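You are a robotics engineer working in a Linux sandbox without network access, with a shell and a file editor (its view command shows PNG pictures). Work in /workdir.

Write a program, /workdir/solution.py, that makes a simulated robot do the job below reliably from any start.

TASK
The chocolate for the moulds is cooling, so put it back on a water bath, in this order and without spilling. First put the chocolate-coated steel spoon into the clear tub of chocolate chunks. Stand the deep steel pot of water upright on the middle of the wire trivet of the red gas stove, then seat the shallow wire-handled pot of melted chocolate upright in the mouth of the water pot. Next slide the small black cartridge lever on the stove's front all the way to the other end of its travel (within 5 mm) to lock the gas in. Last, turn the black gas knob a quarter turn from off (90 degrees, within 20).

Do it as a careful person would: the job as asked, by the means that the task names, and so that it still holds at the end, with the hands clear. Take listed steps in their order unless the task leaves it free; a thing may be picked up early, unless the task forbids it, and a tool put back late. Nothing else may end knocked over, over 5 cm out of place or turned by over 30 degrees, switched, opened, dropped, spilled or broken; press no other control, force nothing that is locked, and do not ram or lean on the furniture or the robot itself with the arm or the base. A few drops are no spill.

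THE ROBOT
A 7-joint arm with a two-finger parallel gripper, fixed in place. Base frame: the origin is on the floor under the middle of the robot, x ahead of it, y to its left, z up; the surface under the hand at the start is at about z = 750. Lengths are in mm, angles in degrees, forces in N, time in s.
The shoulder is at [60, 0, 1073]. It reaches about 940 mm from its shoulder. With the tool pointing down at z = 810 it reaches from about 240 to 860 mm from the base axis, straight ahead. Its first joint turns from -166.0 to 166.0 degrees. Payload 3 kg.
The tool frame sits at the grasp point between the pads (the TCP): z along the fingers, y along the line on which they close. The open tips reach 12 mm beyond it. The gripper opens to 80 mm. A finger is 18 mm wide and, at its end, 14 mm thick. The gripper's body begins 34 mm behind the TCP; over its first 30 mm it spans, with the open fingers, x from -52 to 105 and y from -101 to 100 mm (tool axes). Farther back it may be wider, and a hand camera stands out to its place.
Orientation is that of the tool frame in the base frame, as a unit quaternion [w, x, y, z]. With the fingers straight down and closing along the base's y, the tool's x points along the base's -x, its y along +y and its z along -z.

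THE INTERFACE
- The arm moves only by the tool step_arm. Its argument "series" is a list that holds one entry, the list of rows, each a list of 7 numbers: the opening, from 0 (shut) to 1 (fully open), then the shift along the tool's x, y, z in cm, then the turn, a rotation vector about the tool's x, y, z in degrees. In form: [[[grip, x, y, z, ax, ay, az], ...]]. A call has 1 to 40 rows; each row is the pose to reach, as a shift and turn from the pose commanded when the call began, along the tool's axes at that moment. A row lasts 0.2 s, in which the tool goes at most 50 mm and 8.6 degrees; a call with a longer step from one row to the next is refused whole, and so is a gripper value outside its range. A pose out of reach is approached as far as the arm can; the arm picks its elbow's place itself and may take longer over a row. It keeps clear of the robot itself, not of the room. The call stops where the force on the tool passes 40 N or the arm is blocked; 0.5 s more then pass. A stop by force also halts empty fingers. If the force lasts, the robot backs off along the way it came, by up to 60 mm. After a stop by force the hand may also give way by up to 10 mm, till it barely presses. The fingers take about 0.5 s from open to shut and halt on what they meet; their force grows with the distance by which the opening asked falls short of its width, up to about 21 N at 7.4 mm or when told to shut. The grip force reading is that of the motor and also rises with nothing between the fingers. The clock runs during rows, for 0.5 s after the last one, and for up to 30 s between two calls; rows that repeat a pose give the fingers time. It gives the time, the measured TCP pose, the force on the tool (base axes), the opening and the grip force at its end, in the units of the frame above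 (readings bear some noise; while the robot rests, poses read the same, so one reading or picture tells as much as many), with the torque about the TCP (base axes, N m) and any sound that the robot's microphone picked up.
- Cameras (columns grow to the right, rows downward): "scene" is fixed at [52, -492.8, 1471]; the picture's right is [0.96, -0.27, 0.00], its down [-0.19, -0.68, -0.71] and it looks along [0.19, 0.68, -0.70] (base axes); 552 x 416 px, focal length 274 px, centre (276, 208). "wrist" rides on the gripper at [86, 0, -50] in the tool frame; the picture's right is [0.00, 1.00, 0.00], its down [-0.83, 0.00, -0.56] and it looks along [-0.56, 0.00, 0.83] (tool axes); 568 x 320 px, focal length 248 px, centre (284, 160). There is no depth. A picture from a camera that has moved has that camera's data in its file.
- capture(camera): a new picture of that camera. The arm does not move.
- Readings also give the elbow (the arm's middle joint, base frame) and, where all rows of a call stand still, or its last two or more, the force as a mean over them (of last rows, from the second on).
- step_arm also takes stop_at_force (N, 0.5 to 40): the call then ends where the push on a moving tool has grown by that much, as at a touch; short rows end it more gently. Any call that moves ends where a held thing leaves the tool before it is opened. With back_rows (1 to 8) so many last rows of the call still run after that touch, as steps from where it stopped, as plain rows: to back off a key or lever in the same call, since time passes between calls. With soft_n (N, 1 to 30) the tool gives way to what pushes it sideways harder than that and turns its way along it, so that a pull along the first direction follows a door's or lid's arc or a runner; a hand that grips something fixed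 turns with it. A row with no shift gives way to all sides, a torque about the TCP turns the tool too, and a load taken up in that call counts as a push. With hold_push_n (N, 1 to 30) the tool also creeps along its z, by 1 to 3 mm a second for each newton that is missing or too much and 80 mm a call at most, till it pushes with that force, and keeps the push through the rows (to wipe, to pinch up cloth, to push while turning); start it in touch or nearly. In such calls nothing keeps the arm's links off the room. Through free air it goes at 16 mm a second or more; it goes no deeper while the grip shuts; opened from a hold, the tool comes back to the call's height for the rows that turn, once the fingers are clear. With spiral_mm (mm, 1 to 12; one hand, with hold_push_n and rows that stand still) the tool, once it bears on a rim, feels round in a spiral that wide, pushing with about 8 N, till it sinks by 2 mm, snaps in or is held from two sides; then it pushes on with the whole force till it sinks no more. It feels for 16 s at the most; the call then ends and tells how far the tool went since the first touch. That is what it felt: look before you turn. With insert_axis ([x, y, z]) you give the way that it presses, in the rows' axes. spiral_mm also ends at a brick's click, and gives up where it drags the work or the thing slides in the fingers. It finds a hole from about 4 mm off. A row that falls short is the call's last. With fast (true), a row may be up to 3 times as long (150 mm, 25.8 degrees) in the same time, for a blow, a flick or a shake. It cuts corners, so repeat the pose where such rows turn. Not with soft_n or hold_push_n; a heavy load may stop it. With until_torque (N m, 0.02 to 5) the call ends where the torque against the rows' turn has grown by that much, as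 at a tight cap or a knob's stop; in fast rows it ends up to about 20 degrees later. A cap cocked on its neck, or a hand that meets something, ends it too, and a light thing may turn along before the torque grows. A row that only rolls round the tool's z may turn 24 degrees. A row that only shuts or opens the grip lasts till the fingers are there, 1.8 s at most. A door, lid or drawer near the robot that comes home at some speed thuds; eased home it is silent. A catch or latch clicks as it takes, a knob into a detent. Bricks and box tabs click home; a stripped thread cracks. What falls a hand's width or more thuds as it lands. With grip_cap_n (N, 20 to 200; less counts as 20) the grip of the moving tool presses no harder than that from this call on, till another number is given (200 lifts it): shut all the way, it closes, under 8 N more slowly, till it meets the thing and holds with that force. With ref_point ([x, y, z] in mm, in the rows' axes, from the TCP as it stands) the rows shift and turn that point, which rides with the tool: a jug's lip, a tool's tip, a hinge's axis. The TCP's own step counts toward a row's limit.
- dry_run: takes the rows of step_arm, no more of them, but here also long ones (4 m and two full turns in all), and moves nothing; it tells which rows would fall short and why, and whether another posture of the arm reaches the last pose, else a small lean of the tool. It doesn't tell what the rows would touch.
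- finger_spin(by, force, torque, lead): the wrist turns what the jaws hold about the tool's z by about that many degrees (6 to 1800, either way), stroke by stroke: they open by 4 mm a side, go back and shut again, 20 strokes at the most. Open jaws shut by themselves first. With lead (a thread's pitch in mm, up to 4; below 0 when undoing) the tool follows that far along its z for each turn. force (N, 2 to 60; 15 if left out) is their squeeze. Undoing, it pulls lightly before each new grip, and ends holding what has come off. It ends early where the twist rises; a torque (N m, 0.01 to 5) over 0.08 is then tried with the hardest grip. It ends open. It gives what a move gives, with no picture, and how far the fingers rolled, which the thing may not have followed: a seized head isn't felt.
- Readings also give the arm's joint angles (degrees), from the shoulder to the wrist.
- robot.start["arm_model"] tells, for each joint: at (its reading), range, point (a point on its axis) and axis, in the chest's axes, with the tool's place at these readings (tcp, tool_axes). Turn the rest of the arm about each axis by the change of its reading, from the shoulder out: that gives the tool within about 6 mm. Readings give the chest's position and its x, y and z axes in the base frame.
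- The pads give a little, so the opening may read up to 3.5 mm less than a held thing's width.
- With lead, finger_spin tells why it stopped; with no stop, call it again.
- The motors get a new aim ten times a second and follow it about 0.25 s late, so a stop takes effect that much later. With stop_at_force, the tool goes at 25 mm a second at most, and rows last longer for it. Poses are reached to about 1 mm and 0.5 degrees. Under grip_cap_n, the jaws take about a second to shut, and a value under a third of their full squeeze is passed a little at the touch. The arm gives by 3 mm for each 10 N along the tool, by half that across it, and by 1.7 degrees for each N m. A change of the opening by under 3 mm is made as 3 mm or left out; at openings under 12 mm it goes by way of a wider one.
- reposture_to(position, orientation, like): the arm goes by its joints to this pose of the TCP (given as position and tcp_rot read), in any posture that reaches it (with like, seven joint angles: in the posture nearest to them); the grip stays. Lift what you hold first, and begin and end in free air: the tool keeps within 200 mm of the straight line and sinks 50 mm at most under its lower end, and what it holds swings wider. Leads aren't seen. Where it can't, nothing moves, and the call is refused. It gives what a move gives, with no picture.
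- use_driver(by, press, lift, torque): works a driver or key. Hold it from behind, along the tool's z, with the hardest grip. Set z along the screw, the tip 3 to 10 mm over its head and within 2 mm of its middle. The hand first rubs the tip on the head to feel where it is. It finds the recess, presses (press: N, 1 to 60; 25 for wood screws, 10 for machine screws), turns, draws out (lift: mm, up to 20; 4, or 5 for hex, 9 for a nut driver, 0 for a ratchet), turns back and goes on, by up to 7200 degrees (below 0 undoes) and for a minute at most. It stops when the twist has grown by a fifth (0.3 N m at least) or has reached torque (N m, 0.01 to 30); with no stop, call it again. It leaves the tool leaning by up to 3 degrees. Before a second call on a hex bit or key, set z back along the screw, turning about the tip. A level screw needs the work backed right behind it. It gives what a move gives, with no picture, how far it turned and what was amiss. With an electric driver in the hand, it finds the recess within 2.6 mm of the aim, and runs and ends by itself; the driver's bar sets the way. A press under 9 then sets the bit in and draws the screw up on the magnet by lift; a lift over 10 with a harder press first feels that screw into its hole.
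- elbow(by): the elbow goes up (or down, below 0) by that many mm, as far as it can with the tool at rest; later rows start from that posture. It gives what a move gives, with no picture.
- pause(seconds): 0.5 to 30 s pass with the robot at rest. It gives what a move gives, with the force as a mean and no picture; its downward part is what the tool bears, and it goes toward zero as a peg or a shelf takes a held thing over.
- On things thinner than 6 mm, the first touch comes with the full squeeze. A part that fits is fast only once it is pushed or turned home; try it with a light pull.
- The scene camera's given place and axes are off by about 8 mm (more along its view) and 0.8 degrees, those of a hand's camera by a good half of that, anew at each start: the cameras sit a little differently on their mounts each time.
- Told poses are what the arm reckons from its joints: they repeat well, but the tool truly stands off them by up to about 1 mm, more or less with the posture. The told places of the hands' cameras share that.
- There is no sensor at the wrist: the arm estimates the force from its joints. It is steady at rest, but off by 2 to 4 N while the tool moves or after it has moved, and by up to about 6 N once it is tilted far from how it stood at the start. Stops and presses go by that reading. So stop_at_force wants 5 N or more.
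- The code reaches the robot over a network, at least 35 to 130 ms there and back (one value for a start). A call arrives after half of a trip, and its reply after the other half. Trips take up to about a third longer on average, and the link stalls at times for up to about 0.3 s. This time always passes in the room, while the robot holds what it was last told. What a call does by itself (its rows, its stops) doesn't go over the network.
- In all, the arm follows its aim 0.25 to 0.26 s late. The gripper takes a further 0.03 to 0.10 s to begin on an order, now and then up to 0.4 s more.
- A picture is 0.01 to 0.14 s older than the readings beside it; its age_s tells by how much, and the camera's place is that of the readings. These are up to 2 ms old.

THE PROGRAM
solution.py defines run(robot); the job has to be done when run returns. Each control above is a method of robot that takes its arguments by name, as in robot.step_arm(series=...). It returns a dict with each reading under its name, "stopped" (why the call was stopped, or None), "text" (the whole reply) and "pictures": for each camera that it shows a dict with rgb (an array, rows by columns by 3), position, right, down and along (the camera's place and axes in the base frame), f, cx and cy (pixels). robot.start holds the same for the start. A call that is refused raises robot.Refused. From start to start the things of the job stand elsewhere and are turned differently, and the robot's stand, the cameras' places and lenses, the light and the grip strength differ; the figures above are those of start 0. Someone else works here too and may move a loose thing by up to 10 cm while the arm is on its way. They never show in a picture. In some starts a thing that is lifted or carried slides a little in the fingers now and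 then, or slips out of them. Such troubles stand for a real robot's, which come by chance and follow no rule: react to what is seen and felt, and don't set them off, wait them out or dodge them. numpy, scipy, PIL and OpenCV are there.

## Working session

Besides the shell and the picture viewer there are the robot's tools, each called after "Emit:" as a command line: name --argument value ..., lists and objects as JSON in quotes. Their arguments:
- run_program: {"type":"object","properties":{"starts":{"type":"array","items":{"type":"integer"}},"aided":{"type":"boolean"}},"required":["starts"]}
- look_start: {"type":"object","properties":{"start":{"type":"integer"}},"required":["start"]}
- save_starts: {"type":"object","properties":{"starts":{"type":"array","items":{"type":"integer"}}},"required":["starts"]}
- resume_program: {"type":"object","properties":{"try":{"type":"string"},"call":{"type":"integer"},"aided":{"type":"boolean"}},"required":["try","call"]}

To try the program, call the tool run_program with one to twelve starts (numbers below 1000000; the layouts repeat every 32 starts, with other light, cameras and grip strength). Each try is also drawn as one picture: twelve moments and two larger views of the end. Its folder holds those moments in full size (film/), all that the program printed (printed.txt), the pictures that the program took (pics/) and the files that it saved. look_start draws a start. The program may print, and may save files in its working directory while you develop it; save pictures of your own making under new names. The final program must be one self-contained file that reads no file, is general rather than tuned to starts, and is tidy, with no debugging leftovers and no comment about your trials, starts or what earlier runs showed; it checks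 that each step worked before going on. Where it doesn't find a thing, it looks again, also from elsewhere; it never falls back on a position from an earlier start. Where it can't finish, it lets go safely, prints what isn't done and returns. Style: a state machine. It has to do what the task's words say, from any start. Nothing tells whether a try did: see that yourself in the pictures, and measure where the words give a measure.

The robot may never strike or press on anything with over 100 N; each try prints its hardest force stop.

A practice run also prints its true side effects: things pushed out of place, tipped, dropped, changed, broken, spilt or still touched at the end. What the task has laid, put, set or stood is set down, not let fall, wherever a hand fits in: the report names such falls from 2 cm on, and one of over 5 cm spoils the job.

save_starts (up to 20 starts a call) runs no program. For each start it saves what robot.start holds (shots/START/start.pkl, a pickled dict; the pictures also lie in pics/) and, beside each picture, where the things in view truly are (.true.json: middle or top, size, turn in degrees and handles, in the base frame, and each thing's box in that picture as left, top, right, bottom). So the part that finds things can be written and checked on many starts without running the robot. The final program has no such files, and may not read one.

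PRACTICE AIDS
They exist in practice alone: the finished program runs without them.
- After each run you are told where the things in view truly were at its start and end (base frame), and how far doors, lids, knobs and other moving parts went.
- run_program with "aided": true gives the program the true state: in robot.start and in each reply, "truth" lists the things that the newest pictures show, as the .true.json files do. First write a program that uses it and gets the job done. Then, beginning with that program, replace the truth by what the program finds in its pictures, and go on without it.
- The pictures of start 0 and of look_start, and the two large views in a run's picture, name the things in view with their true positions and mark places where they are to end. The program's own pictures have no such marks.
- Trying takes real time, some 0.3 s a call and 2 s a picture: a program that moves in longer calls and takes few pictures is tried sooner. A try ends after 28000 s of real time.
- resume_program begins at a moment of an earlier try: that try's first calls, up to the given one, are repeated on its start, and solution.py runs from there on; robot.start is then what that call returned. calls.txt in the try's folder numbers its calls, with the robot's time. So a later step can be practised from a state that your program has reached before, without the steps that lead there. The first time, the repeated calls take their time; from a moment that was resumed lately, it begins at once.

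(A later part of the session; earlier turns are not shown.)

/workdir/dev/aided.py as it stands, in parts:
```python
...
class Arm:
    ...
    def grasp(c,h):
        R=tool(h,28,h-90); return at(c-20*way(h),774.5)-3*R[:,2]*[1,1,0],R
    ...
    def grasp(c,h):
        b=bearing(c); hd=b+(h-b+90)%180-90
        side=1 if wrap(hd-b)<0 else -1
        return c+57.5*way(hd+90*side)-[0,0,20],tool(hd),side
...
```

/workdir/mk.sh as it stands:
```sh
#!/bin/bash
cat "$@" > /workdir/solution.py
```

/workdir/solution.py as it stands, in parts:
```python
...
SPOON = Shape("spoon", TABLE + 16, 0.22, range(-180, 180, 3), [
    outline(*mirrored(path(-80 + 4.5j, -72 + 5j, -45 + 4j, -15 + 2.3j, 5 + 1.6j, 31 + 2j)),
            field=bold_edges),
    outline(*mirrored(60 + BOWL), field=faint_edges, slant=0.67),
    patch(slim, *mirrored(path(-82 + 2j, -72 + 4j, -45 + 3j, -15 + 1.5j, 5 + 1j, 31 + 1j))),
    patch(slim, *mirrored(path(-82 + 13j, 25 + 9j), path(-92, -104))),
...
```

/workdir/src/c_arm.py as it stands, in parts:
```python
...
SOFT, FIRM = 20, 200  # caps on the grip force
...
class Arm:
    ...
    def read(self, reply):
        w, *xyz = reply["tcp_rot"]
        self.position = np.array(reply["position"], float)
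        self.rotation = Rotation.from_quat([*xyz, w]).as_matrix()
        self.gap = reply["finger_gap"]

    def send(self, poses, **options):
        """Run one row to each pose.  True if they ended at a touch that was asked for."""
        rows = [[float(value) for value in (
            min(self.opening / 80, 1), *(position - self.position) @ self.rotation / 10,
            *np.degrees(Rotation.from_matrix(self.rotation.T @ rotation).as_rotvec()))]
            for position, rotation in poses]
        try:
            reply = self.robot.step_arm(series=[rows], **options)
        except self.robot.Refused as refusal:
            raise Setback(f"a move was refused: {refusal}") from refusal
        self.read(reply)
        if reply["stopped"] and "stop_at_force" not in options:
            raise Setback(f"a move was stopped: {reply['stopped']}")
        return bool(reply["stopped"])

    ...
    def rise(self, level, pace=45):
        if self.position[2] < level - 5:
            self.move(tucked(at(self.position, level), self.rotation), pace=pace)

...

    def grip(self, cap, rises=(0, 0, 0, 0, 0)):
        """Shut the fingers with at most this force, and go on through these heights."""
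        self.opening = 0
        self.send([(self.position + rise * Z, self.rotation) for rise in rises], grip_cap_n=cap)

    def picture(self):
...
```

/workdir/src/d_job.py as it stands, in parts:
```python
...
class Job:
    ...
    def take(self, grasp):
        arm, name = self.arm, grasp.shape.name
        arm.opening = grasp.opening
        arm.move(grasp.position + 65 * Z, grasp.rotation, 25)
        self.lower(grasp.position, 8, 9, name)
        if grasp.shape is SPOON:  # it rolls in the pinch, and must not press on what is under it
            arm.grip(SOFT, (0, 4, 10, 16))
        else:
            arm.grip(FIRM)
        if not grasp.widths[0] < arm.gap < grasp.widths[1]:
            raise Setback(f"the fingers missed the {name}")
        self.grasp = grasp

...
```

View /workdir/tmp/m.png

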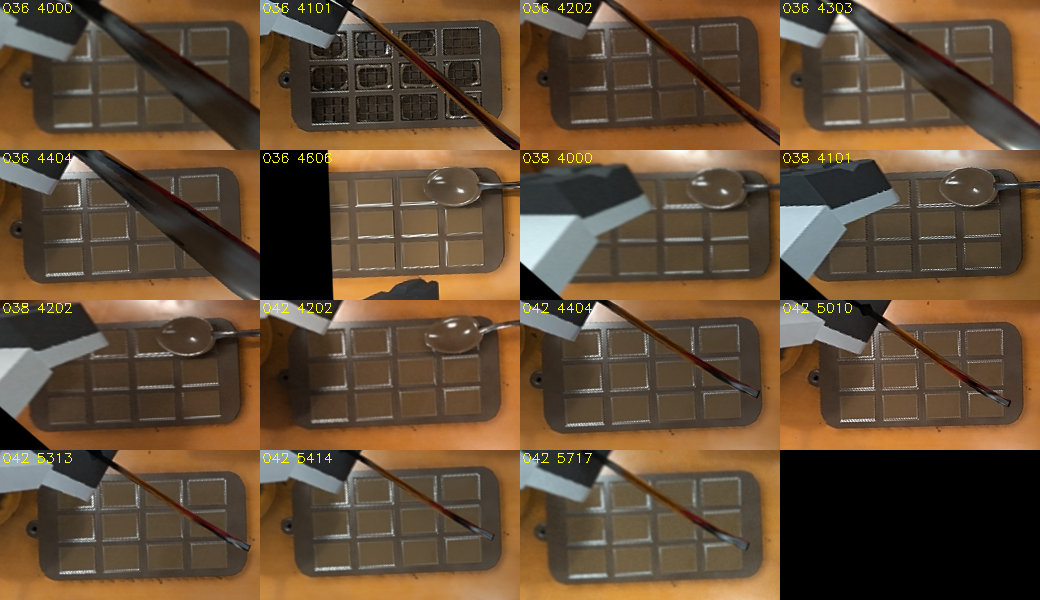

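```bash
cd /workdir && cp -r src tmp/src_v3a && python3 - <<'EOF'
import re
p='src/c_arm.py'; s=open(p).read()
s=s.replace('''    def send(self, poses, **options):
        """Run one row to each pose.  True if they ended at a touch that was asked for."""
        rows = [[float(value) for value in (
            min(self.opening / 80, 1), *(position - self.position) @ self.rotation / 10,
            *np.degrees(Rotation.from_matrix(self.rotation.T @ rotation).as_rotvec()))]
            for position, rotation in poses]
''','''    def send(self, poses, first_openings=(), **options):
        """Run one row to each pose.  True if they ended at a touch that was asked for."""
        openings = [*first_openings, *[self.opening] * len(poses)]
        rows = [[float(value) for value in (
            min(opening / 80, 1), *(position - self.position) @ self.rotation / 10,
            *np.degrees(Rotation.from_matrix(self.rotation.T @ rotation).as_rotvec()))]
            for opening, (position, rotation) in zip(openings, poses)]
''')
s=s.replace('''    def grip(self, cap, rises=(0, 0, 0, 0, 0)):
        """Shut the fingers with at most this force, and go on through these heights."""
        self.opening = 0
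        self.send([(self.position + rise * Z, self.rotation) for rise in rises], grip_cap_n=cap)
''','''    def grip(self, cap):
        """Shut the fingers with at most this force."""
        self.opening = 0
        self.send([(self.position, self.rotation)] * 5, grip_cap_n=cap)

    def pluck(self, width):
        """Close in to this width with the lower finger kept low, then shut softly on the rise.

        A flat thing rolls on edge in the pinch; this way it does not press on what is under it.
        """
        dip = (self.opening - width) / 2 * abs(self.rotation[2, 1]) * self.rotation[:, 2]
        self.opening = width
        self.send([(self.position + shift, self.rotation) for shift in (0, dip)], grip_cap_n=SOFT)
        self.opening = 0
        self.send([(self.position + rise * Z, self.rotation) for rise in (2, 5, 5, 5, 5)], [width])
''')
open(p,'w').write(s)
p='src/d_job.py'; s=open(p).read()
s=s.replace('''        if grasp.shape is SPOON:  # it rolls in the pinch, and must not press on what is under it
            arm.grip(SOFT, (0, 4, 10, 16))
''','''        if grasp.shape is SPOON:
            arm.pluck(11)
''')
open(p,'w').write(s)
EOF
./mk.sh src/*.py dev/wrap.py; awk 'length>100{print FILENAME": "FNR}' src/*.py; python3 -m py_compile solution.py; cat tools/mould.py; cat tools/sum.py
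```

```text
import sys,glob,re,pickle,os; sys.path[:0]=['.','tools']
import numpy as np, solution as S, pics, cv2
def mounts(d,P):
    f=d+'/mount.pkl'
    if not os.path.exists(f):
        m=S.Mount(P[1:6]); pickle.dump(m.__dict__,open(f,'wb'))
    m=S.Mount.__new__(S.Mount); m.__dict__=pickle.load(open(f,'rb')); return m
rows=[]
for d in sum((sorted(glob.glob('runs/'+a+'_*')) for a in sys.argv[1:]),[]):
    P=pics.load(d); m=mounts(d,P); V=[S.View(p,80,m) for p in P[1:6]]
    t=S.match(V,S.TRIVET,S.at(600*S.X,S.TRIVET.height),650,[0],2.0).place
    mx,my=t[0]-217,t[1]+224
    ims=[]
    g=np.mgrid[-30:30,-60:60].transpose(1,2,0)*2.
    pts=np.dstack([mx-g[...,0],my-g[...,1],np.full(g.shape[:2],756.)])
    for p in P[12:]:
        v=S.View(p,80,m); c,s=v.colours(pts)
        if s.mean()>.25:
            im=np.clip(c,0,255).astype(np.uint8)[:,:,::-1].copy(); cv2.putText(im,d[-4:]+' '+p['name'],(2,10),0,.35,(0,255,255)); ims.append(im)
    ims=ims[:5]; ims+= [np.zeros_like(ims[0])]*(5-len(ims))
    rows.append(np.hstack(ims))
if len(rows)%2: rows.append(rows[0]*0)
cv2.imwrite('tmp/m.png',np.vstack([np.hstack(rows[i:i+2]) for i in range(0,len(rows),2)]))
import sys,glob,re,os
for d in sorted(glob.glob('/workdir/runs/'+sys.argv[1]+'*')):
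    L=open(d+'/log.txt').read().split('\n') if os.path.exists(d+'/log.txt') else []
    fing=[float(l.split()[1]) for l in L if l.startswith('    finger')]
    q=[eval(re.search(r' q (\[.*?\])',l)[1]) for l in L if l.startswith('  step')]
    print(os.path.basename(d),'finger max',max(fing or [0]),'q1',min(x[0] for x in q),max(x[0] for x in q),'q3',min(x[2] for x in q),max(x[2] for x in q),'q4',max(x[3] for x in q),'|',open(d+'/printed.txt').read().strip().replace('\n',' / ')[:400],[l for l in L if 'MOVED' in l][:2])
```

```bash
cd /workdir && cat src/b_vision.py
```

```text
# ------------------------------------------------- maps of a flattened picture

def edges(rgb):
    """Edge normals with doubled angles; their length is near 1 on any clear edge."""
    field = (slopes(rgb, 0.8) ** 2).mean(2)
    return field / (cv2.dilate(abs(field), np.ones((3, 3))) + 0.025 ** 2)


def faint_edges(rgb, floor=0.025):
    """Like edges, but averaged over a few cells, so that only steady directions count."""
    squares = slopes(rgb, 0.7) ** 2
    real, imag, power = (cv2.GaussianBlur(part.mean(2), (0, 0), 0.8)
                         for part in (squares.real, squares.imag, abs(squares)))
    return (real + 1j * imag) / (cv2.dilate(power, np.ones((3, 3))) + floor ** 2)


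def bold_edges(rgb):
    return faint_edges(rgb, 0.08)


def slopes(rgb, blur):
    tone = cv2.GaussianBlur(np.log(rgb + 25), (0, 0), blur)
    return np.gradient(tone, axis=1) + 1j * np.gradient(tone, axis=0)


def brightness(rgb, blur):
    return cv2.GaussianBlur(np.log(np.float32(rgb).mean(2) + 20), (0, 0), blur)


def slim(rgb):
    """Near 1 on narrow things that differ from what lies round them."""
    tone = np.clip(100 * np.log(rgb / 25 + 1), 0, 255).astype(np.uint8)
    change = ((tone.astype(np.float32) - cv2.medianBlur(tone, 15)) ** 2).sum(2)
    return change / (change + 45 ** 2)


def brown(rgb):
    r, g, b = cv2.split(cv2.blur(rgb, (3, 3)))
    return (r < 145) & (r > 1.06 * g) & (r < 1.5 * g) & (g > 1.06 * b) & (r < 2.1 * b + 10)


def grey(rgb):
    r, _, b = cv2.split(cv2.blur(rgb, (3, 3)))
    return (r < b + 8) & (b < 1.4 * r + 8)


def red(rgb):
    r, g, b = cv2.split(cv2.blur(rgb, (3, 3)))
    return (r > 1.8 * g) & (r > 1.5 * b) & (b > 0.85 * g)


# ------------------------------------------------------------------ shapes
# Points in a thing's own plane are complex numbers.

Cue = namedtuple("Cue", "field points weights order")
Found = namedtuple("Found", "place yaw score")


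class Shape:
    """The cues of a thing, the verdict that joins their scores, and the score that is enough."""

    def __init__(self, name, height, enough, yaws, cues, verdict=None, cell=1.0):
        self.name, self.height, self.enough, self.yaws = name, height, enough, yaws
        self.cues, self.verdict, self.cell = cues, verdict or outlined, cell


def path(*corners):
    """Points about 1 mm apart on the line through the corners."""
    corners = np.array(corners, complex)
    along = np.r_[0, np.cumsum(abs(np.diff(corners)))]
    return np.interp(np.linspace(0, along[-1], int(along[-1]) + 2), along, corners)


def ring(radius, half=180):
    """A circle, or its arc within half degrees of the x axis."""
    return radius * np.exp(1j * np.radians(np.linspace(-half, half, int(radius * half / 28.6))))


def rounded_box(half, radius):
    arc = np.exp(0.5j * np.pi * np.linspace(0, 1, 12))
    quarter = half - radius * (1 + 1j) + radius * arc
    side = np.r_[quarter, -quarter[::-1].conj()]
    return path(*side, *-side, side[0])


def mirrored(*lines):
    return [*lines, *(line.conj() for line in lines)]


def wires(*lines):
    """Both edges of 3.4 mm wires along these lines."""
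    return [line + side * np.gradient(line) / abs(np.gradient(line))
            for line in lines for side in (1.7j, -1.7j)]


def outline(*lines, field=edges, slant=0.0):
    """A cue: edges run along these lines.  With slant, oblique stretches weigh more."""
    tangents = np.concatenate([np.gradient(line) for line in lines])
    normals = -(tangents / abs(tangents)) ** 2
    return Cue(field, np.concatenate(lines), normals - slant * normals.conj(), 2)


def patch(field, *lines):
    """A cue: the map is set under these lines."""
    return Cue(field, np.concatenate(lines), 1, 0)


def outlined(border, colour=1):
    return border * np.minimum(2 * colour, 1)


def tablike(left, right, end, steel):
    return np.sqrt(np.maximum(left, 0) * np.maximum(right, 0)) * (1 + end) * (1 + 2 * steel) / 6


def spoonlike(handle, bowl, narrow, narrow_beside, coated, brown_beside):
    """A slim handle and an oval bowl of chocolate, and not the border of a mould."""
    form = np.cbrt(np.prod(np.maximum([handle, bowl, narrow - narrow_beside], 0), axis=0))
    return form * np.minimum(1.3 * coated, 1) * (1 - 0.6 * brown_beside)


ANY_YAW = range(-180, 180, 4)
BOWL = path(-26.5, -25 + 6j, -21 + 11.5j, -14 + 16j, -4 + 18.5j, 6 + 17.5j, 16 + 13.5j, 24 + 7j, 28)
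SPOON = Shape("spoon", TABLE + 16, 0.22, range(-180, 180, 3), [
    outline(*mirrored(path(-80 + 4.5j, -72 + 5j, -45 + 4j, -15 + 2.3j, 5 + 1.6j, 31 + 2j)),
            field=bold_edges),
    outline(*mirrored(60 + BOWL), field=faint_edges, slant=0.67),
    patch(slim, *mirrored(path(-82 + 2j, -72 + 4j, -45 + 3j, -15 + 1.5j, 5 + 1j, 31 + 1j))),
    patch(slim, *mirrored(path(-82 + 13j, 25 + 9j), path(-92, -104))),
    patch(brown, *mirrored(60 + 0.7 * BOWL)),
    patch(brown, *mirrored(path(-80 + 14j, 10 + 10j)))], spoonlike, cell=2.0)
TUB = Shape("tub", TABLE + 87, 0.3, range(0, 180, 4), [
    outline(rounded_box(94.5 + 69j, 27), rounded_box(89.5 + 63j, 22)),
    patch(brown, ring(25))])
WATER_POT = Shape("water pot", TABLE + 94, 0.33, [0], [
    outline(ring(64.3), ring(56.5)), patch(grey, ring(40))])
STRAP = Shape("water pot's handle", TABLE + 85, 0.0, ANY_YAW, [
    outline(path(70 + 7j, 84 + 7j)), outline(path(70 - 7j, 84 - 7j)),
    outline(path(86 + 5j, 86 - 5j)), patch(grey, path(72, 82))], tablike)
MELTING_POT = Shape("melting pot", TABLE + 56, 0.26, ANY_YAW, [
    outline(ring(64.5), ring(52.5),
            *wires(*mirrored(path(66 + 16j, 122 + 12.5j, 160 + 13j), path(-66 + 14j, -90 + 14j)))),
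    patch(brown, ring(40))])
HELD_RIM = Shape("melting pot's rim", TABLE + 56, 0.4, ANY_YAW, [
    outline(ring(53.5, 110), ring(55, 110), field=faint_edges)])
TRIVET = Shape("trivet", TABLE + 113, 0.28, [0], [
    outline(*wires(ring(20), ring(56), ring(104.5)))])
STOVE = Shape("stove", TABLE + 84, 0.28, range(-60, 61, 3), [  # x points to its back
    outline(path(-127 + 156j, -127 - 156j, 127 - 156j, 127 + 156j, -127 + 156j),
            path(-127 - 89j, 127 - 89j), path(-108 + 115j, -108 - 72j), -79 - 125j + ring(9)),
    patch(red, path(-100 - 105j, 110 - 105j), path(-110 + 142j, 110 + 142j))])
PANEL = Shape("control panel", TABLE + 48, 0.35, [0], [  # from the front, about the knob's axis
    outline(path(-51 - 34j, -39.5 + 33j), path(-30 + 38j, 68 + 38j), path(74 + 30j, 74 - 34j),
            path(-50 - 34j, 72 - 34j), path(53.3 + 22j, 53.3 - 19j), path(58.3 + 22j, 58.3 - 19j))],
    cell=0.5)


# ------------------------------------------------------------------ vision

def project(picture, points):
    """Pixel indices of points that are given in the camera's own axes."""
    depth = np.maximum(points[..., 2:], 1.0)
    pixels = points[..., :2] / depth * picture["f"] + [picture["cx"], picture["cy"]] - 0.5
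    return pixels.astype(np.float32)


def sample(image, pixels):
    return cv2.remap(image, np.atleast_2d(pixels[..., 0]), np.atleast_2d(pixels[..., 1]),
                     cv2.INTER_LINEAR)


class Mount:
    """The wrist camera's true place and colour cast, told by its view of the open fingers."""

    PAD_EDGES = (  # from, to, and the way to the brighter side
        ((9, 48.6, 8), (9, 48.7, -5), (0, 1, 0)), ((8, 47.6, -6), (-8, 48.1, -5.4), (0, 1, 0)),
        ((9, 47.5, 9.1), (9, 41.5, 9.1), (0, 0, 1)), ((-9, 47, -5.4), (-9, 41.5, -5.4), (-1, 0, 0)))

    def __init__(self, pictures):
        self.picture = pictures[0]
        mean = np.mean([picture["rgb"] for picture in pictures], 0).astype(np.float32)
        soft, sharp, fits = brightness(mean, 2), brightness(mean, 1), []
        for depth in range(-21, 22, 2):
            shifts = np.mgrid[-14:15, -14:15, depth:depth + 1].reshape(3, -1, 1).transpose(1, 2, 0)
            rough = shifts[self.contrast(soft, shifts).argmax(), 0]
            simplex = rough + np.r_[[[0, 0, 0]], np.eye(3)]
            fits.append(minimize(lambda shift: -self.contrast(sharp, shift)[0], rough,
                                 method="Nelder-Mead", options={"initial_simplex": simplex}))
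        fit = min(fits, key=lambda fit: fit.fun)
        self.shift, self.quality = fit.x, -fit.fun
        plates = np.array([(9, y, z) for y in (-51, 51) for z in range(-4, 8)])
        white = sample(mean, self.pixels(plates, self.shift))[0].mean(0)
        self.gain = np.float32(white.mean() / white * [0.93, 1.02, 1.05] * 90 / mean[:220].mean())

    def pixels(self, points, shift):
        return project(self.picture, (points - CAMERA) @ CAMERA_AXES.T - shift)

    def contrast(self, image, shift, gap=80, sides=(1, -1)):
        """How clearly the edges of the pads on these sides show."""
        edge = np.concatenate([np.linspace(a, b, 12) for a, b, _ in self.PAD_EDGES])
        outward = np.repeat([0.5 * np.array(side) for _, _, side in self.PAD_EDGES], 12, 0)
        edge += (gap / 2 - 40) * Y
        light, dark = (np.concatenate([line * [1, side, 1] for side in sides])
                       for line in (edge + outward, edge - outward))
        step = sample(image, self.pixels(light, shift)) - sample(image, self.pixels(dark, shift))
        return np.tanh(step).mean(-1)

    def shows_finger(self, picture, gap, side):
        return self.contrast(brightness(picture["rgb"], 1), self.shift, gap, [side])[0] > 0.08

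    def free(self, gap):
        """A mask of the pixels that the fingers leave free."""
        mask = np.ones(self.picture["rgb"].shape[:2], np.float32)
        for side in (1, -1):
            for block in (((-1, 11), (15, 11), (-1, -7), (15, -7)),
                          ((6, -5), (17, -5), (16, -36), (30, -36))):
                corners = [(x, side * (gap / 2 + y), z) for x in (-11, 11) for y, z in block]
                outline = self.pixels(np.array(corners), self.shift).astype(np.int32)
                cv2.fillConvexPoly(mask, cv2.convexHull(outline), 0)
        return mask


class View:
    """A wrist picture, corrected for the camera's mount."""

    def __init__(self, picture, gap, mount):
        self.picture = picture
        self.axes = np.array([picture["right"], picture["down"], picture["along"]])
        self.eye = picture["position"] + mount.shift @ self.axes
        self.rgb = picture["rgb"] * mount.gain
        self.free = mount.free(gap)

    def colours(self, points):
        """The colours seen at points of the room, and which of the points are in sight."""
        pixels = project(self.picture, (points - self.eye) @ self.axes.T)
        return sample(self.rgb, pixels), sample(self.free, pixels) > 0.99


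def correlate(field, points, weights, margin):
    """The mean of field times weights at the points, for every shift within the margin."""
    stencil = np.zeros((2 * margin + 1,) * 2, np.complex64)
    cells = tuple(np.round(part).astype(int) + margin for part in (points.imag, points.real))
    np.add.at(stencil, cells, weights / len(points))
    parts = (np.real, np.imag) if np.iscomplexobj(field) else (np.real,)
    return sum(cv2.matchTemplate(np.float32(part(field)), np.float32(part(stencil)), cv2.TM_CCORR)
               for part in parts)


def match(views, shape, origin, reach, yaws, cell, plane=(X, Y)):
    """The best pose of the shape within reach of the origin, on a grid with this cell."""
    margin = int(max(abs(cue.points).max() for cue in shape.cues) / cell) + 2
    span = int(reach / cell) + margin
    steps = np.arange(-span, span + 1) * cell
    grid = origin + steps[None, :, None] * plane[0] + steps[:, None, None] * plane[1]
    maps, count = {cue.field: 0 for cue in shape.cues}, 0
    for view in views:
        rgb, seen = view.colours(grid)
        seen = cv2.erode(seen.astype(np.uint8), np.ones((5, 5)))
        maps, count = {field: maps[field] + seen * field(rgb) for field in maps}, count + seen
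    maps = {field: maps[field] / np.maximum(count, 1) for field in maps}
    best = Found(origin, 0.0, 0.0)
    for yaw in yaws:
        spin = np.exp(1j * np.radians(yaw))
        score = shape.verdict(*(
            correlate(maps[field], points * spin / cell, weights * spin ** order, margin)
            for field, points, weights, order in shape.cues))
        row, column = np.unravel_index(score.argmax(), score.shape)
        if score[row, column] > best.score:
            best = Found(grid[row + margin, column + margin], float(yaw), score[row, column])
    return best


def refine(views, shape, guess, reach):
    """The best pose on the shape's own grid that is turned much as the guess."""
    yaws = guess.yaw + (np.arange(-4, 4.1, 0.5) if len(shape.yaws) > 1 else np.zeros(1))
    return match(views, shape, guess.place, reach, yaws, shape.cell)


def find(views, shape, near, reach):
    """Search roughly, then finely.  None if nothing fits at about the height of near."""
    found = refine(views, shape, match(views, shape, near, reach, shape.yaws, 2.0), 8)
    fits = (refine(views, shape, found._replace(place=found.place + up * Z), 4) for up in (-4, 4))
    if found.score >= shape.enough or any(fit.score >= shape.enough for fit in fits):
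        return found
    return None


def change(before, after, points):
    """The share of these points that look otherwise in a second view from the same pose."""
    (old, old_seen), (new, new_seen) = before.colours(points), after.colours(points)
    seen = old_seen & new_seen
    ratio = cv2.GaussianBlur(np.log((new + 25) / (old + 25)).mean(2), (0, 0), 1.5)[seen]
    return np.mean(abs(ratio - np.median(ratio)) > 0.2) if seen.any() else 0.0


class Panel(namedtuple("Panel", "view axis back right")):
    """A view of the stove's controls, with the place of the knob's axis and the stove's axes."""

    def point(self, right, up, out=0.0):
        origin = self.axis - out * self.back
        return origin + np.multiply.outer(right, self.right) + np.multiply.outer(up, Z)

    def locked(self):
        """The lever is down if its red slot shows at the top and is hidden at the bottom."""
        slot_ends = np.array([np.arange(15, 22), np.arange(-18, -11)])
        rgb = self.view.colours(self.point(56, slot_ends))[0]
        top, bottom = ((rgb[..., 0] - rgb[..., 1]) / (rgb.sum(2) + 10)).mean(1)
        return top > 0.3 > bottom

    def knob_angle(self):
        """How far the white mark on the knob's ridge is turned from OFF."""
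        angles = np.arange(-90, 270, 3)
        marks = -np.exp(-1j * np.radians(angles))[:, None] * path(11, 17)
        rgb = self.view.colours(self.point(marks.real, marks.imag, 24.5))[0]
        return angles[rgb.min(2).mean(1).argmax()]
```

Emit:
run_program --starts '[4101,4303,4606,5010,5313,5414]' --aided true

```text
start 4101: the program ran to its end; ended at 271 s after 145 calls; force stops 0; side effects: none; picture: runs/045_start4101/film.png
truly, at the start (base frame, mm): dessert spoon middle [628.0, 99.0, 764.0], turned -89.0 degrees; chocolate chunk tub middle [844.0, 345.0, 794.0], turned -85.0 degrees; steel water pot middle [333.0, -244.0, 797.0], turned 149.0 degrees; stove trivet top [806.0, 1.0, 865.0], turned -90.0 degrees; melting pot middle [589.0, 392.0, 784.0], turned -100.0 degrees; water bath top [343.0, -228.0, 790.0], turned 171.0 degrees; cartridge lever middle [669.0, -163.0, 818.0], slid to 0.0 (shut 0.0, open 34.0); gas knob middle [669.0, -107.0, 798.0], turned to 0.0 degrees (shut 0.0, open 170.0)
truly, at the end (base frame, mm): dessert spoon middle [840.0, 345.0, 825.0], turned -97.0 degrees; chocolate chunk tub middle [844.0, 345.0, 794.0], turned -85.0 degrees; steel water pot middle [808.0, 22.0, 912.0], turned 0.0 degrees; melting pot middle [775.0, 23.0, 946.0], turned -121.0 degrees; cartridge lever middle [669.0, -163.0, 784.0], slid to 34.0 (shut 0.0, open 34.0); gas knob middle [669.0, -107.0, 798.0], turned to 89.5 degrees (shut 0.0, open 170.0); chopping board middle [608.0, -75.0, 754.0], turned -93.0 degrees; cartridge cover middle [817.0, -160.0, 832.0], turned to -0.0 degrees (shut 0.0, open 100.0); foil wrapper middle [668.0, -327.0, 751.0], its own corners [[619.0, -319.0, 751.0], [647.0, -372.0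, 751.0], [717.0, -335.0, 750.0], [689.0, -282.0, 751.0]], 100% lying open; wire trivet middle [812.0, 9.0, 853.0], turned -90.0 degrees; foil wrapper middle [671.0, -333.0, 751.0], its own corners [[621.0, -337.0, 751.0], [660.0, -382.0, 751.0], [721.0, -330.0, 751.0], [681.0, -284.0, 751.0]], 100% lying open; foil wrapper middle [674.0, -335.0, 751.0], its own corners [[624.0, -333.0, 751.0], [658.0, -382.0, 751.0], [724.0, -338.0, 751.0], [690.0, -288.0, 751.0]], 100% lying open; portable gas stove middle [810.0, -28.0, 806.0], turned -91.0 degrees; gas cartridge middle [824.0, -150.0, 803.0], turned -91.0 degrees; label sheet middle [703.0, -366.0, 750.0], its own corners [[501.0, -222.0, 750.0], [507.0, -519.0, 751.0], [905.0, -510.0, 750.0], [899.0, -214.0, 750.0]], 100% lying open; filled mould middle [589.0, 225.0, 753.0], turned 2.0 degrees
truly, parts that move: cartridge lever slides from 0 (shut) to 34 (open) mm: 0 at the start, 0 to 34 on the way, 34 at the end; gas knob turns from 0 (shut) to 170 (open) degrees: 0 at the start, 0 to 89.5 on the way, 89.5 at the end; cartridge cover turns from 0 (shut) to 100 (open) degrees: -0 at the start, -0 to -0 on the way, -0 at the end
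Done.

start 4303: the program ran to its end; ended at 261 s after 145 calls; force stops 0; side effects: none; picture: runs/045_start4303/film.png
truly, at the start (base frame, mm): dessert spoon middle [678.0, 49.0, 764.0], turned -89.0 degrees; chocolate chunk tub middle [894.0, 296.0, 794.0], turned -84.0 degrees; steel water pot middle [344.0, -136.0, 797.0], turned 85.0 degrees; stove trivet top [856.0, -49.0, 865.0], turned -90.0 degrees; melting pot middle [638.0, 343.0, 784.0], turned -100.0 degrees; water bath top [363.0, -138.0, 790.0], turned 107.0 degrees; cartridge lever middle [719.0, -213.0, 818.0], slid to 0.0 (shut 0.0, open 34.0); gas knob middle [719.0, -157.0, 798.0], turned to 0.0 degrees (shut 0.0, open 170.0)
truly, at the end (base frame, mm): dessert spoon middle [893.0, 299.0, 825.0], turned -99.0 degrees; chocolate chunk tub middle [894.0, 296.0, 794.0], turned -85.0 degrees; steel water pot middle [861.0, -27.0, 912.0], turned -6.0 degrees; stove trivet top [856.0, -49.0, 865.0], turned -90.0 degrees; melting pot middle [827.0, -25.0, 946.0], turned -120.0 degrees; cartridge lever middle [719.0, -213.0, 784.0], slid to 34.0 (shut 0.0, open 34.0); gas knob middle [719.0, -157.0, 798.0], turned to 90.2 degrees (shut 0.0, open 170.0); chopping board middle [658.0, -125.0, 754.0], turned -93.0 degrees; cartridge cover middle [867.0, -210.0, 832.0], turned to -0.0 degrees (shut 0.0, open 100.0); foil wrapper middle [718.0, -377.0, 751.0], its own corners [[669.0, -369.0, 751.0], [697.0, -422.0, 751.0], [767.0, -385.0, 750.0], [739.0, -332.0, 751.0]], 100% lying open; wire trivet middle [862.0, -41.0, 853.0], turned -90.0 degrees; foil wrapper middle [721.0, -383.0, 751.0], its own corners [[671.0, -387.0, 751.0], [711.0, -432.0, 751.0], [771.0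, -379.0, 751.0], [731.0, -334.0, 751.0]], 100% lying open; foil wrapper middle [724.0, -385.0, 751.0], its own corners [[674.0, -383.0, 751.0], [708.0, -432.0, 751.0], [774.0, -387.0, 751.0], [740.0, -338.0, 751.0]], 100% lying open; portable gas stove middle [860.0, -77.0, 806.0], turned -91.0 degrees; gas cartridge middle [874.0, -200.0, 803.0], turned 89.0 degrees; label sheet middle [753.0, -416.0, 750.0], its own corners [[551.0, -272.0, 750.0], [557.0, -569.0, 751.0], [955.0, -560.0, 750.0], [949.0, -263.0, 750.0]], 100% lying open
truly, parts that move: cartridge lever slides from 0 (shut) to 34 (open) mm: 0 at the start, 0 to 34 on the way, 34 at the end; gas knob turns from 0 (shut) to 170 (open) degrees: 0 at the start, 0 to 90.2 on the way, 90.2 at the end; cartridge cover turns from 0 (shut) to 100 (open) degrees: -0 at the start, -0 to -0 on the way, -0 at the end
Done.

start 4606: the program ran to its end; ended at 272 s after 144 calls; force stops 0; side effects: none; picture: runs/045_start4606/film.png
truly, at the start (base frame, mm): dessert spoon middle [628.0, 99.0, 764.0], turned -89.0 degrees; chocolate chunk tub middle [844.0, 345.0, 794.0], turned -85.0 degrees; steel water pot middle [429.0, 77.0, 797.0], turned -157.0 degrees; stove trivet top [806.0, 1.0, 865.0], turned -90.0 degrees; melting pot middle [589.0, 392.0, 784.0], turned -100.0 degrees; water bath top [422.0, 94.0, 790.0], turned -135.0 degrees; cartridge lever middle [669.0, -163.0, 818.0], slid to 0.0 (shut 0.0, open 34.0); gas knob middle [669.0, -107.0, 798.0], turned to 0.0 degrees (shut 0.0, open 170.0); filled mould middle [589.0, 225.0, 753.0], turned 2.0 degrees
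truly, at the end (base frame, mm): dessert spoon middle [841.0, 348.0, 825.0], turned -97.0 degrees; chocolate chunk tub middle [844.0, 345.0, 794.0], turned -85.0 degrees; steel water pot middle [809.0, 22.0, 912.0], turned 2.0 degrees; stove trivet top [806.0, 1.0, 865.0], turned -90.0 degrees; melting pot middle [777.0, 22.0, 946.0], turned -120.0 degrees; cartridge lever middle [669.0, -163.0, 784.0], slid to 34.0 (shut 0.0, open 34.0); gas knob middle [669.0, -107.0, 798.0], turned to 90.2 degrees (shut 0.0, open 170.0); chopping board middle [608.0, -75.0, 754.0], turned -93.0 degrees; cartridge cover middle [816.0, -160.0, 832.0], turned to -0.0 degrees (shut 0.0, open 100.0); foil wrapper middle [668.0, -327.0, 751.0], its own corners [[619.0, -319.0, 751.0], [647.0, -372.0, 751.0], [717.0, -335.0, 750.0], [689.0, -282.0, 751.0]], 100% lying open; wire trivet middle [812.0, 9.0, 853.0], turned -90.0 degrees; foil wrapper middle [671.0, -333.0, 751.0], its own corners [[621.0, -337.0, 751.0], [660.0, -382.0, 751.0], [721.0, -330.0, 751.0], [681.0, -284.0, 751.0]], 100% lying open; foil wrapper middle [674.0, -335.0, 751.0], its own corners [[624.0, -333.0, 751.0], [658.0, -382.0, 751.0], [724.0, -338.0, 751.0], [690.0, -288.0, 751.0]], 100% lying open; portable gas stove middle [810.0, -28.0, 806.0], turned -91.0 degrees; gas cartridge middle [824.0, -150.0, 803.0], turned -91.0 degrees; label sheet middle [703.0, -366.0, 750.0], its own corners [[501.0, -222.0, 750.0], [507.0, -519.0, 751.0], [905.0, -510.0, 750.0], [899.0, -214.0, 750.0]], 100% lying open
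truly, parts that move: cartridge lever slides from 0 (shut) to 34 (open) mm: 0 at the start, 0 to 34 on the way, 34 at the end; gas knob turns from 0 (shut) to 170 (open) degrees: 0 at the start, 0 to 90.2 on the way, 90.2 at the end; cartridge cover turns from 0 (shut) to 100 (open) degrees: -0 at the start, -0 to -0 on the way, -0 at the end
Done.

start 5010: the program ran to its end; ended at 256 s after 144 calls; force stops 0; side effects: none; picture: runs/045_start5010/film.png
truly, at the start (base frame, mm): dessert spoon middle [628.0, 99.0, 764.0], turned -89.0 degrees; chocolate chunk tub middle [844.0, 346.0, 794.0], turned -84.0 degrees; steel water pot middle [352.0, -77.0, 797.0], turned -75.0 degrees; stove trivet top [806.0, 1.0, 865.0], turned -90.0 degrees; melting pot middle [588.0, 393.0, 784.0], turned -100.0 degrees; cartridge lever middle [669.0, -163.0, 818.0], slid to 0.0 (shut 0.0, open 34.0); gas knob middle [669.0, -107.0, 798.0], turned to 0.0 degrees (shut 0.0, open 170.0); wire trivet middle [812.0, 9.0, 853.0], turned -90.0 degrees; chopping board middle [608.0, -75.0, 754.0], turned -93.0 degrees; portable gas stove middle [810.0, -27.0, 806.0], turned -91.0 degrees; cartridge cover middle [817.0, -160.0, 832.0], turned to -0.0 degrees (shut 0.0, open 100.0); filled mould middle [589.0, 225.0, 753.0], turned 2.0 degrees; gas cartridge middle [824.0, -150.0, 802.0], turned -91.0 degrees
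truly, at the end (base frame, mm): dessert spoon middle [840.0, 346.0, 825.0], turned -97.0 degrees; chocolate chunk tub middle [844.0, 346.0, 794.0], turned -85.0 degrees; steel water pot middle [807.0, -18.0, 912.0], turned 179.0 degrees; melting pot middle [775.0, 22.0, 947.0], turned -120.0 degrees; cartridge lever middle [669.0, -163.0, 784.0], slid to 34.0 (shut 0.0, open 34.0); gas knob middle [669.0, -107.0, 798.0], turned to 89.8 degrees (shut 0.0, open 170.0); chopping board middle [608.0, -75.0, 754.0], turned -93.0 degrees; cartridge cover middle [816.0, -160.0, 832.0], turned to -0.0 degrees (shut 0.0, open 100.0); foil wrapper middle [668.0, -327.0, 751.0], its own corners [[619.0, -319.0, 751.0], [647.0, -372.0, 751.0], [717.0, -335.0, 750.0], [689.0, -282.0, 751.0]], 100% lying open; wire trivet middle [812.0, 10.0, 853.0], turned -90.0 degrees; foil wrapper middle [671.0, -333.0, 751.0], its own corners [[621.0, -337.0, 751.0], [661.0, -382.0, 751.0], [721.0, -329.0, 751.0], [681.0, -284.0, 751.0]], 100% lying open; foil wrapper middle [674.0, -335.0, 751.0], its own corners [[624.0, -333.0, 751.0], [658.0, -382.0, 751.0], [724.0, -337.0, 751.0], [690.0, -288.0, 751.0]], 100% lying open; portable gas stove middle [810.0, -27.0, 806.0], turned -91.0 degrees; label sheet middle [703.0, -366.0, 750.0], its own corners [[501.0, -222.0, 750.0], [507.0, -519.0, 751.0], [905.0, -510.0, 750.0], [899.0, -213.0, 750.0]], 100% lying open; filled mould middle [589.0, 225.0, 753.0], turned 2.0 degrees
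truly, parts that move: cartridge lever slides from 0 (shut) to 34 (open) mm: 0 at the start, 0 to 34 on the way, 34 at the end; gas knob turns from 0 (shut) to 170 (open) degrees: 0 at the start, 0 to 89.8 on the way, 89.8 at the end; cartridge cover turns from 0 (shut) to 100 (open) degrees: -0 at the start, -0 to -0 on the way, -0 at the end
Done.

start 5313: the program ran to its end; ended at 261 s after 145 calls; force stops 0; side effects: none; picture: runs/045_start5313/film.png
truly, at the start (base frame, mm): dessert spoon middle [628.0, -1.0, 764.0], turned -89.0 degrees; chocolate chunk tub middle [844.0, 245.0, 794.0], turned -85.0 degrees; steel water pot middle [345.0, -133.0, 797.0], turned -52.0 degrees; stove trivet top [806.0, -99.0, 865.0], turned -90.0 degrees; melting pot middle [589.0, 292.0, 784.0], turned -100.0 degrees; cartridge lever middle [669.0, -263.0, 818.0], slid to 0.0 (shut 0.0, open 34.0); gas knob middle [669.0, -207.0, 798.0], turned to 0.0 degrees (shut 0.0, open 170.0); filled mould middle [589.0, 125.0, 753.0], turned 2.0 degrees; wire trivet middle [812.0, -91.0, 853.0], turned -90.0 degrees; chopping board middle [608.0, -175.0, 754.0], turned -93.0 degrees; portable gas stove middle [810.0, -128.0, 806.0], turned -91.0 degrees
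truly, at the end (base frame, mm): dessert spoon middle [841.0, 247.0, 825.0], turned -97.0 degrees; chocolate chunk tub middle [844.0, 245.0, 794.0], turned -85.0 degrees; steel water pot middle [807.0, -115.0, 912.0], turned 170.0 degrees; stove trivet top [806.0, -99.0, 865.0], turned -90.0 degrees; melting pot middle [778.0, -77.0, 946.0], turned -120.0 degrees; cartridge lever middle [669.0, -263.0, 784.0], slid to 34.0 (shut 0.0, open 34.0); gas knob middle [669.0, -207.0, 798.0], turned to 90.0 degrees (shut 0.0, open 170.0); chopping board middle [608.0, -175.0, 754.0], turned -93.0 degrees; cartridge cover middle [816.0, -260.0, 832.0], turned to -0.0 degrees (shut 0.0, open 100.0); wire trivet middle [812.0, -91.0, 853.0], turned -90.0 degrees; foil wrapper middle [668.0, -427.0, 751.0], its own corners [[619.0, -419.0, 751.0], [647.0, -472.0, 751.0], [717.0, -435.0, 750.0], [689.0, -382.0, 751.0]], 100% lying open; foil wrapper middle [671.0, -433.0, 751.0], its own corners [[621.0, -437.0, 751.0], [660.0, -482.0, 751.0], [721.0, -430.0, 751.0], [681.0, -384.0, 751.0]], 100% lying open; foil wrapper middle [674.0, -435.0, 751.0], its own corners [[624.0, -433.0, 751.0], [658.0, -482.0, 751.0], [724.0, -438.0, 751.0], [690.0, -388.0, 751.0]], 100% lying open; portable gas stove middle [810.0, -127.0, 806.0], turned -91.0 degrees; gas cartridge middle [824.0, -250.0, 803.0], turned 89.0 degrees; label sheet middle [703.0, -466.0, 750.0], its own corners [[501.0, -322.0, 750.0], [507.0, -619.0, 751.0], [905.0, -610.0, 750.0], [899.0, -314.0, 750.0]], 100% lying open
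truly, parts that move: cartridge lever slides from 0 (shut) to 34 (open) mm: 0 at the start, 0 to 34 on the way, 34 at the end; gas knob turns from 0 (shut) to 170 (open) degrees: 0 at the start, 0 to 90 on the way, 90 at the end; cartridge cover turns from 0 (shut) to 100 (open) degrees: -0 at the start, -0 to -0 on the way, -0 at the end
Done.

start 5414: the program ran to its end; ended at 258 s after 143 calls; force stops 0; side effects: none; picture: runs/045_start5414/film.png
truly, at the start (base frame, mm): dessert spoon middle [628.0, 99.0, 764.0], turned -89.0 degrees; chocolate chunk tub middle [844.0, 345.0, 794.0], turned -85.0 degrees; steel water pot middle [378.0, 108.0, 797.0], turned 81.0 degrees; stove trivet top [806.0, 1.0, 865.0], turned -90.0 degrees; melting pot middle [589.0, 392.0, 784.0], turned -100.0 degrees; water bath top [396.0, 105.0, 790.0], turned 103.0 degrees; cartridge lever middle [669.0, -163.0, 818.0], slid to 0.0 (shut 0.0, open 34.0); gas knob middle [669.0, -107.0, 798.0], turned to 0.0 degrees (shut 0.0, open 170.0); foil wrapper middle [668.0, -327.0, 751.0], its own corners [[619.0, -319.0, 751.0], [647.0, -372.0, 751.0], [717.0, -335.0, 750.0], [689.0, -282.0, 751.0]], 100% lying open; foil wrapper middle [671.0, -333.0, 751.0], its own corners [[621.0, -337.0, 751.0], [660.0, -382.0, 751.0], [721.0, -330.0, 751.0], [681.0, -284.0, 751.0]], 100% lying open; chopping board middle [608.0, -75.0, 754.0], turned -93.0 degrees; foil wrapper middle [674.0, -335.0, 751.0], its own corners [[624.0, -333.0, 751.0], [658.0, -382.0, 751.0], [724.0, -338.0, 751.0], [690.0, -288.0, 751.0]], 100% lying open; label sheet middle [703.0, -366.0, 750.0], its own corners [[501.0, -222.0, 750.0], [507.0, -519.0, 751.0], [905.0, -510.0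, 750.0], [899.0, -214.0, 750.0]], 100% lying open
truly, at the end (base frame, mm): dessert spoon middle [842.0, 347.0, 825.0], turned -97.0 degrees; chocolate chunk tub middle [844.0, 345.0, 794.0], turned -85.0 degrees; steel water pot middle [814.0, -16.0, 912.0], turned -177.0 degrees; stove trivet top [806.0, 1.0, 865.0], turned -90.0 degrees; melting pot middle [781.0, 21.0, 946.0], turned -120.0 degrees; cartridge lever middle [669.0, -163.0, 784.0], slid to 34.0 (shut 0.0, open 34.0); gas knob middle [669.0, -107.0, 798.0], turned to 90.1 degrees (shut 0.0, open 170.0); chopping board middle [608.0, -75.0, 754.0], turned -93.0 degrees; cartridge cover middle [816.0, -160.0, 832.0], turned to -0.0 degrees (shut 0.0, open 100.0); foil wrapper middle [668.0, -327.0, 751.0], its own corners [[619.0, -319.0, 751.0], [647.0, -372.0, 751.0], [717.0, -335.0, 750.0], [689.0, -282.0, 751.0]], 100% lying open; wire trivet middle [812.0, 9.0, 853.0], turned -90.0 degrees; foil wrapper middle [671.0, -333.0, 751.0], its own corners [[621.0, -337.0, 751.0], [660.0, -382.0, 751.0], [721.0, -330.0, 751.0], [681.0, -284.0, 751.0]], 100% lying open; foil wrapper middle [674.0, -335.0, 751.0], its own corners [[624.0, -333.0, 751.0], [658.0, -382.0, 751.0], [724.0, -338.0, 751.0], [690.0, -288.0, 751.0]], 100% lying open; portable gas stove middle [810.0, -28.0, 806.0], turned -91.0 degrees; gas cartridge middle [824.0, -150.0, 803.0], turned -91.0 degrees; label sheet middle [703.0, -366.0, 750.0], its own corners [[501.0, -222.0, 750.0], [507.0, -519.0, 751.0], [905.0, -510.0, 750.0], [899.0, -214.0, 750.0]], 100% lying open
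truly, parts that move: cartridge lever slides from 0 (shut) to 34 (open) mm: 0 at the start, 0 to 34 on the way, 34 at the end; gas knob turns from 0 (shut) to 170 (open) degrees: 0 at the start, 0 to 90.1 on the way, 90.1 at the end; cartridge cover turns from 0 (shut) to 100 (open) degrees: -0 at the start, -0 to -0 on the way, -0 at the end
Done.
```

```bash
cd /workdir && python3 tools/sum.py 045; ./mk.sh src/*.py; python3 tools/mould.py 045; for d in runs/045*; do grep -A40 '== take_spoon' $d/log.txt | grep -E 'step (5|2) ' | cut -c1-200 | head -4; echo; done
```

```text
045_start4101 finger max -0.0 q1 -34 34 q3 -34 27 q4 163 | Done. []
045_start4303 finger max -0.0 q1 -80 22 q3 -15 63 q4 168 | Done. []
045_start4606 finger max 0.01 q1 -19 34 q3 -35 31 q4 161 | Done. []
045_start5010 finger max -0.02 q1 -144 36 q3 -37 117 q4 170 | Done. []
045_start5313 finger max -0.0 q1 -36 18 q3 -18 30 q4 172 | Done. []
045_start5414 finger max 0.01 q1 -18 32 q3 -32 27 q4 165 | Done. []
  step 2  t 39.1 [790.8,293.4,1014.9] f [-0.5,0,-0.3] gap 79.9 0.1 knob 0.0 q [14,48,12,57,-7,70,-21]  
  step 2  t 60.2 [626.5,78.5,771.2] f [1.3,-1.9,-0.5] gap 11.0 0.0 knob 0.0 q [33,42,-34,129,-48,-22,-27]  
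  step 5  t 62.3 [626.1,78.4,776] f [1.5,-1.8,-1.1] gap 1.9 22.0 knob 0.0 q [33,41,-33,129,-49,-21,-27]  
  step 5  t 80.1 [832.6,328.5,848.8] f [1.9,-0.2,3.6] gap 13.7 0.1 knob 0.0 q [24,64,4,56,-35,46,-20]  ([841,345,824],-97,15)

  step 2  t 41.0 [829.1,243.2,1014.7] f [-0.4,1.8,-1.8] gap 80.0 0.0 knob 0.0 q [9,49,14,57,-6,64,-23]  
  step 2  t 62.7 [675.5,25.1,770.6] f [0.8,-0.6,-0.4] gap 11.0 0.1 knob 0.0 q [10,41,-15,122,-41,-14,-46]  
  step 5  t 64.8 [676.1,25.2,775.9] f [0.6,-1.4,-1.9] gap 1.7 21.8 knob 0.0 q [10,40,-15,122,-41,-14,-46]  
  step 5  t 77.0 [882.8,279.4,888.7] f [0.5,-1.4,-1.5] gap 1.7 21.9 knob 0.0 q [20,63,1,56,-37,35,-20]  ([888,303,885],-102,54)

  step 2  t 41.0 [797,290.2,1014.8] f [-1.7,-1,-2.2] gap 80.0 0.0 knob 0.0 q [13,48,13,58,-7,68,-22]  
  step 2  t 63.0 [626,75.5,771.3] f [-0.6,0.3,-1.1] gap 10.6 0.1 knob 0.0 q [34,43,-35,128,-50,-22,-25]  
  step 5  t 65.0 [626.2,75.5,776.1] f [-0.3,0.1,-1.9] gap 1.8 20.2 knob 0.0 q [34,42,-35,129,-51,-22,-25]  
  step 5  t 83.4 [835.2,328.3,849.3] f [-0.4,-1.3,4.6] gap 13.6 0.1 knob 0.0 q [23,65,6,54,-36,46,-21]  ([841,348,825],-97,15)

  step 2  t 39.7 [794.4,287.1,1015.3] f [1.6,0.2,0] gap 80.1 0.1 knob 0.0 q [14,48,12,57,-7,70,-21]  
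  step 2  t 60.5 [624.8,76.2,770.7] f [1.8,-2.1,-0.2] gap 10.5 0.0 knob 0.0 q [36,43,-36,128,-51,-22,-22]  
  step 5  t 62.1 [625,76.2,775.6] f [0.1,-0.1,0.9] gap 1.8 24.8 knob 0.0 q [36,42,-36,129,-51,-21,-22]  
  step 5  t 80.0 [834.7,325.8,848.7] f [-1.5,-1.3,3.4] gap 13.2 0.0 knob 0.0 q [23,65,4,55,-35,46,-20]  ([840,346,825],-97,17)

  step 2  t 40.3 [797.6,207.9,1015.5] f [-1,0.4,-0.9] gap 79.9 0.0 knob 0.0 q [10,45,9,60,-6,74,-22]  
  step 2  t 61.6 [625.5,-22.2,771.4] f [-1.1,-0.2,0.8] gap 11.3 0.0 knob 0.0 q [9,38,-18,133,-34,-21,-58]  
  step 5  t 63.7 [625.7,-22.1,776] f [-0.2,0.2,-2.4] gap 1.9 19.2 knob 0.0 q [9,37,-18,133,-34,-21,-58]  
  step 5  t 81.5 [833.6,228.3,849.4] f [-0.6,-1.1,3.4] gap 13.5 0.2 knob 0.0 q [12,55,9,73,-42,37,-20]  ([841,247,825],-97,12)

  step 2  t 40.1 [797.3,293.4,1015.1] f [-0.7,0.6,-2.5] gap 80.0 0.1 knob 0.0 q [14,48,13,58,-7,68,-22]  
  step 2  t 61.4 [629.8,77.8,771.1] f [-2.4,2.6,-0.5] gap 10.9 0.0 knob 0.0 q [31,42,-32,128,-49,-21,-29]  
  step 5  t 63.4 [629.8,77.6,776.3] f [-1.4,2.6,-1.2] gap 1.9 22.3 knob 0.0 q [31,41,-32,128,-49,-21,-29]  
  step 5  t 81.3 [835.3,329.1,850] f [-2,0.8,4.1] gap 13.7 0.0 knob 0.0 q [23,65,6,55,-36,46,-22]  ([842,347,825],-97,19)
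```

View /workdir/tmp/m.png

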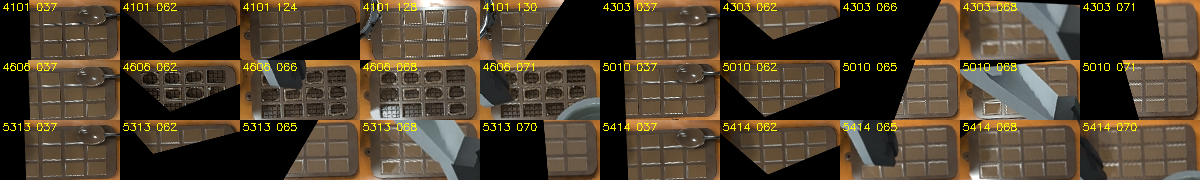

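```bash
cd /workdir && ./mk.sh src/*.py && cp solution.py tmp/solution_v3.py && cp -r src tmp/src_v3 && wc -l solution.py && awk 'length>100{print FNR}' solution.py; python3 -m pyflakes solution.py 2>&1 | head; grep -n -E 'truth|open\(|pickle|_log|start[0-9]' solution.py; md5sum solution.py
```

```text
943 solution.py
python3.13: No module named pyflakes
fa0f0639cfae07afe199e9e09cff63fb  solution.py
```

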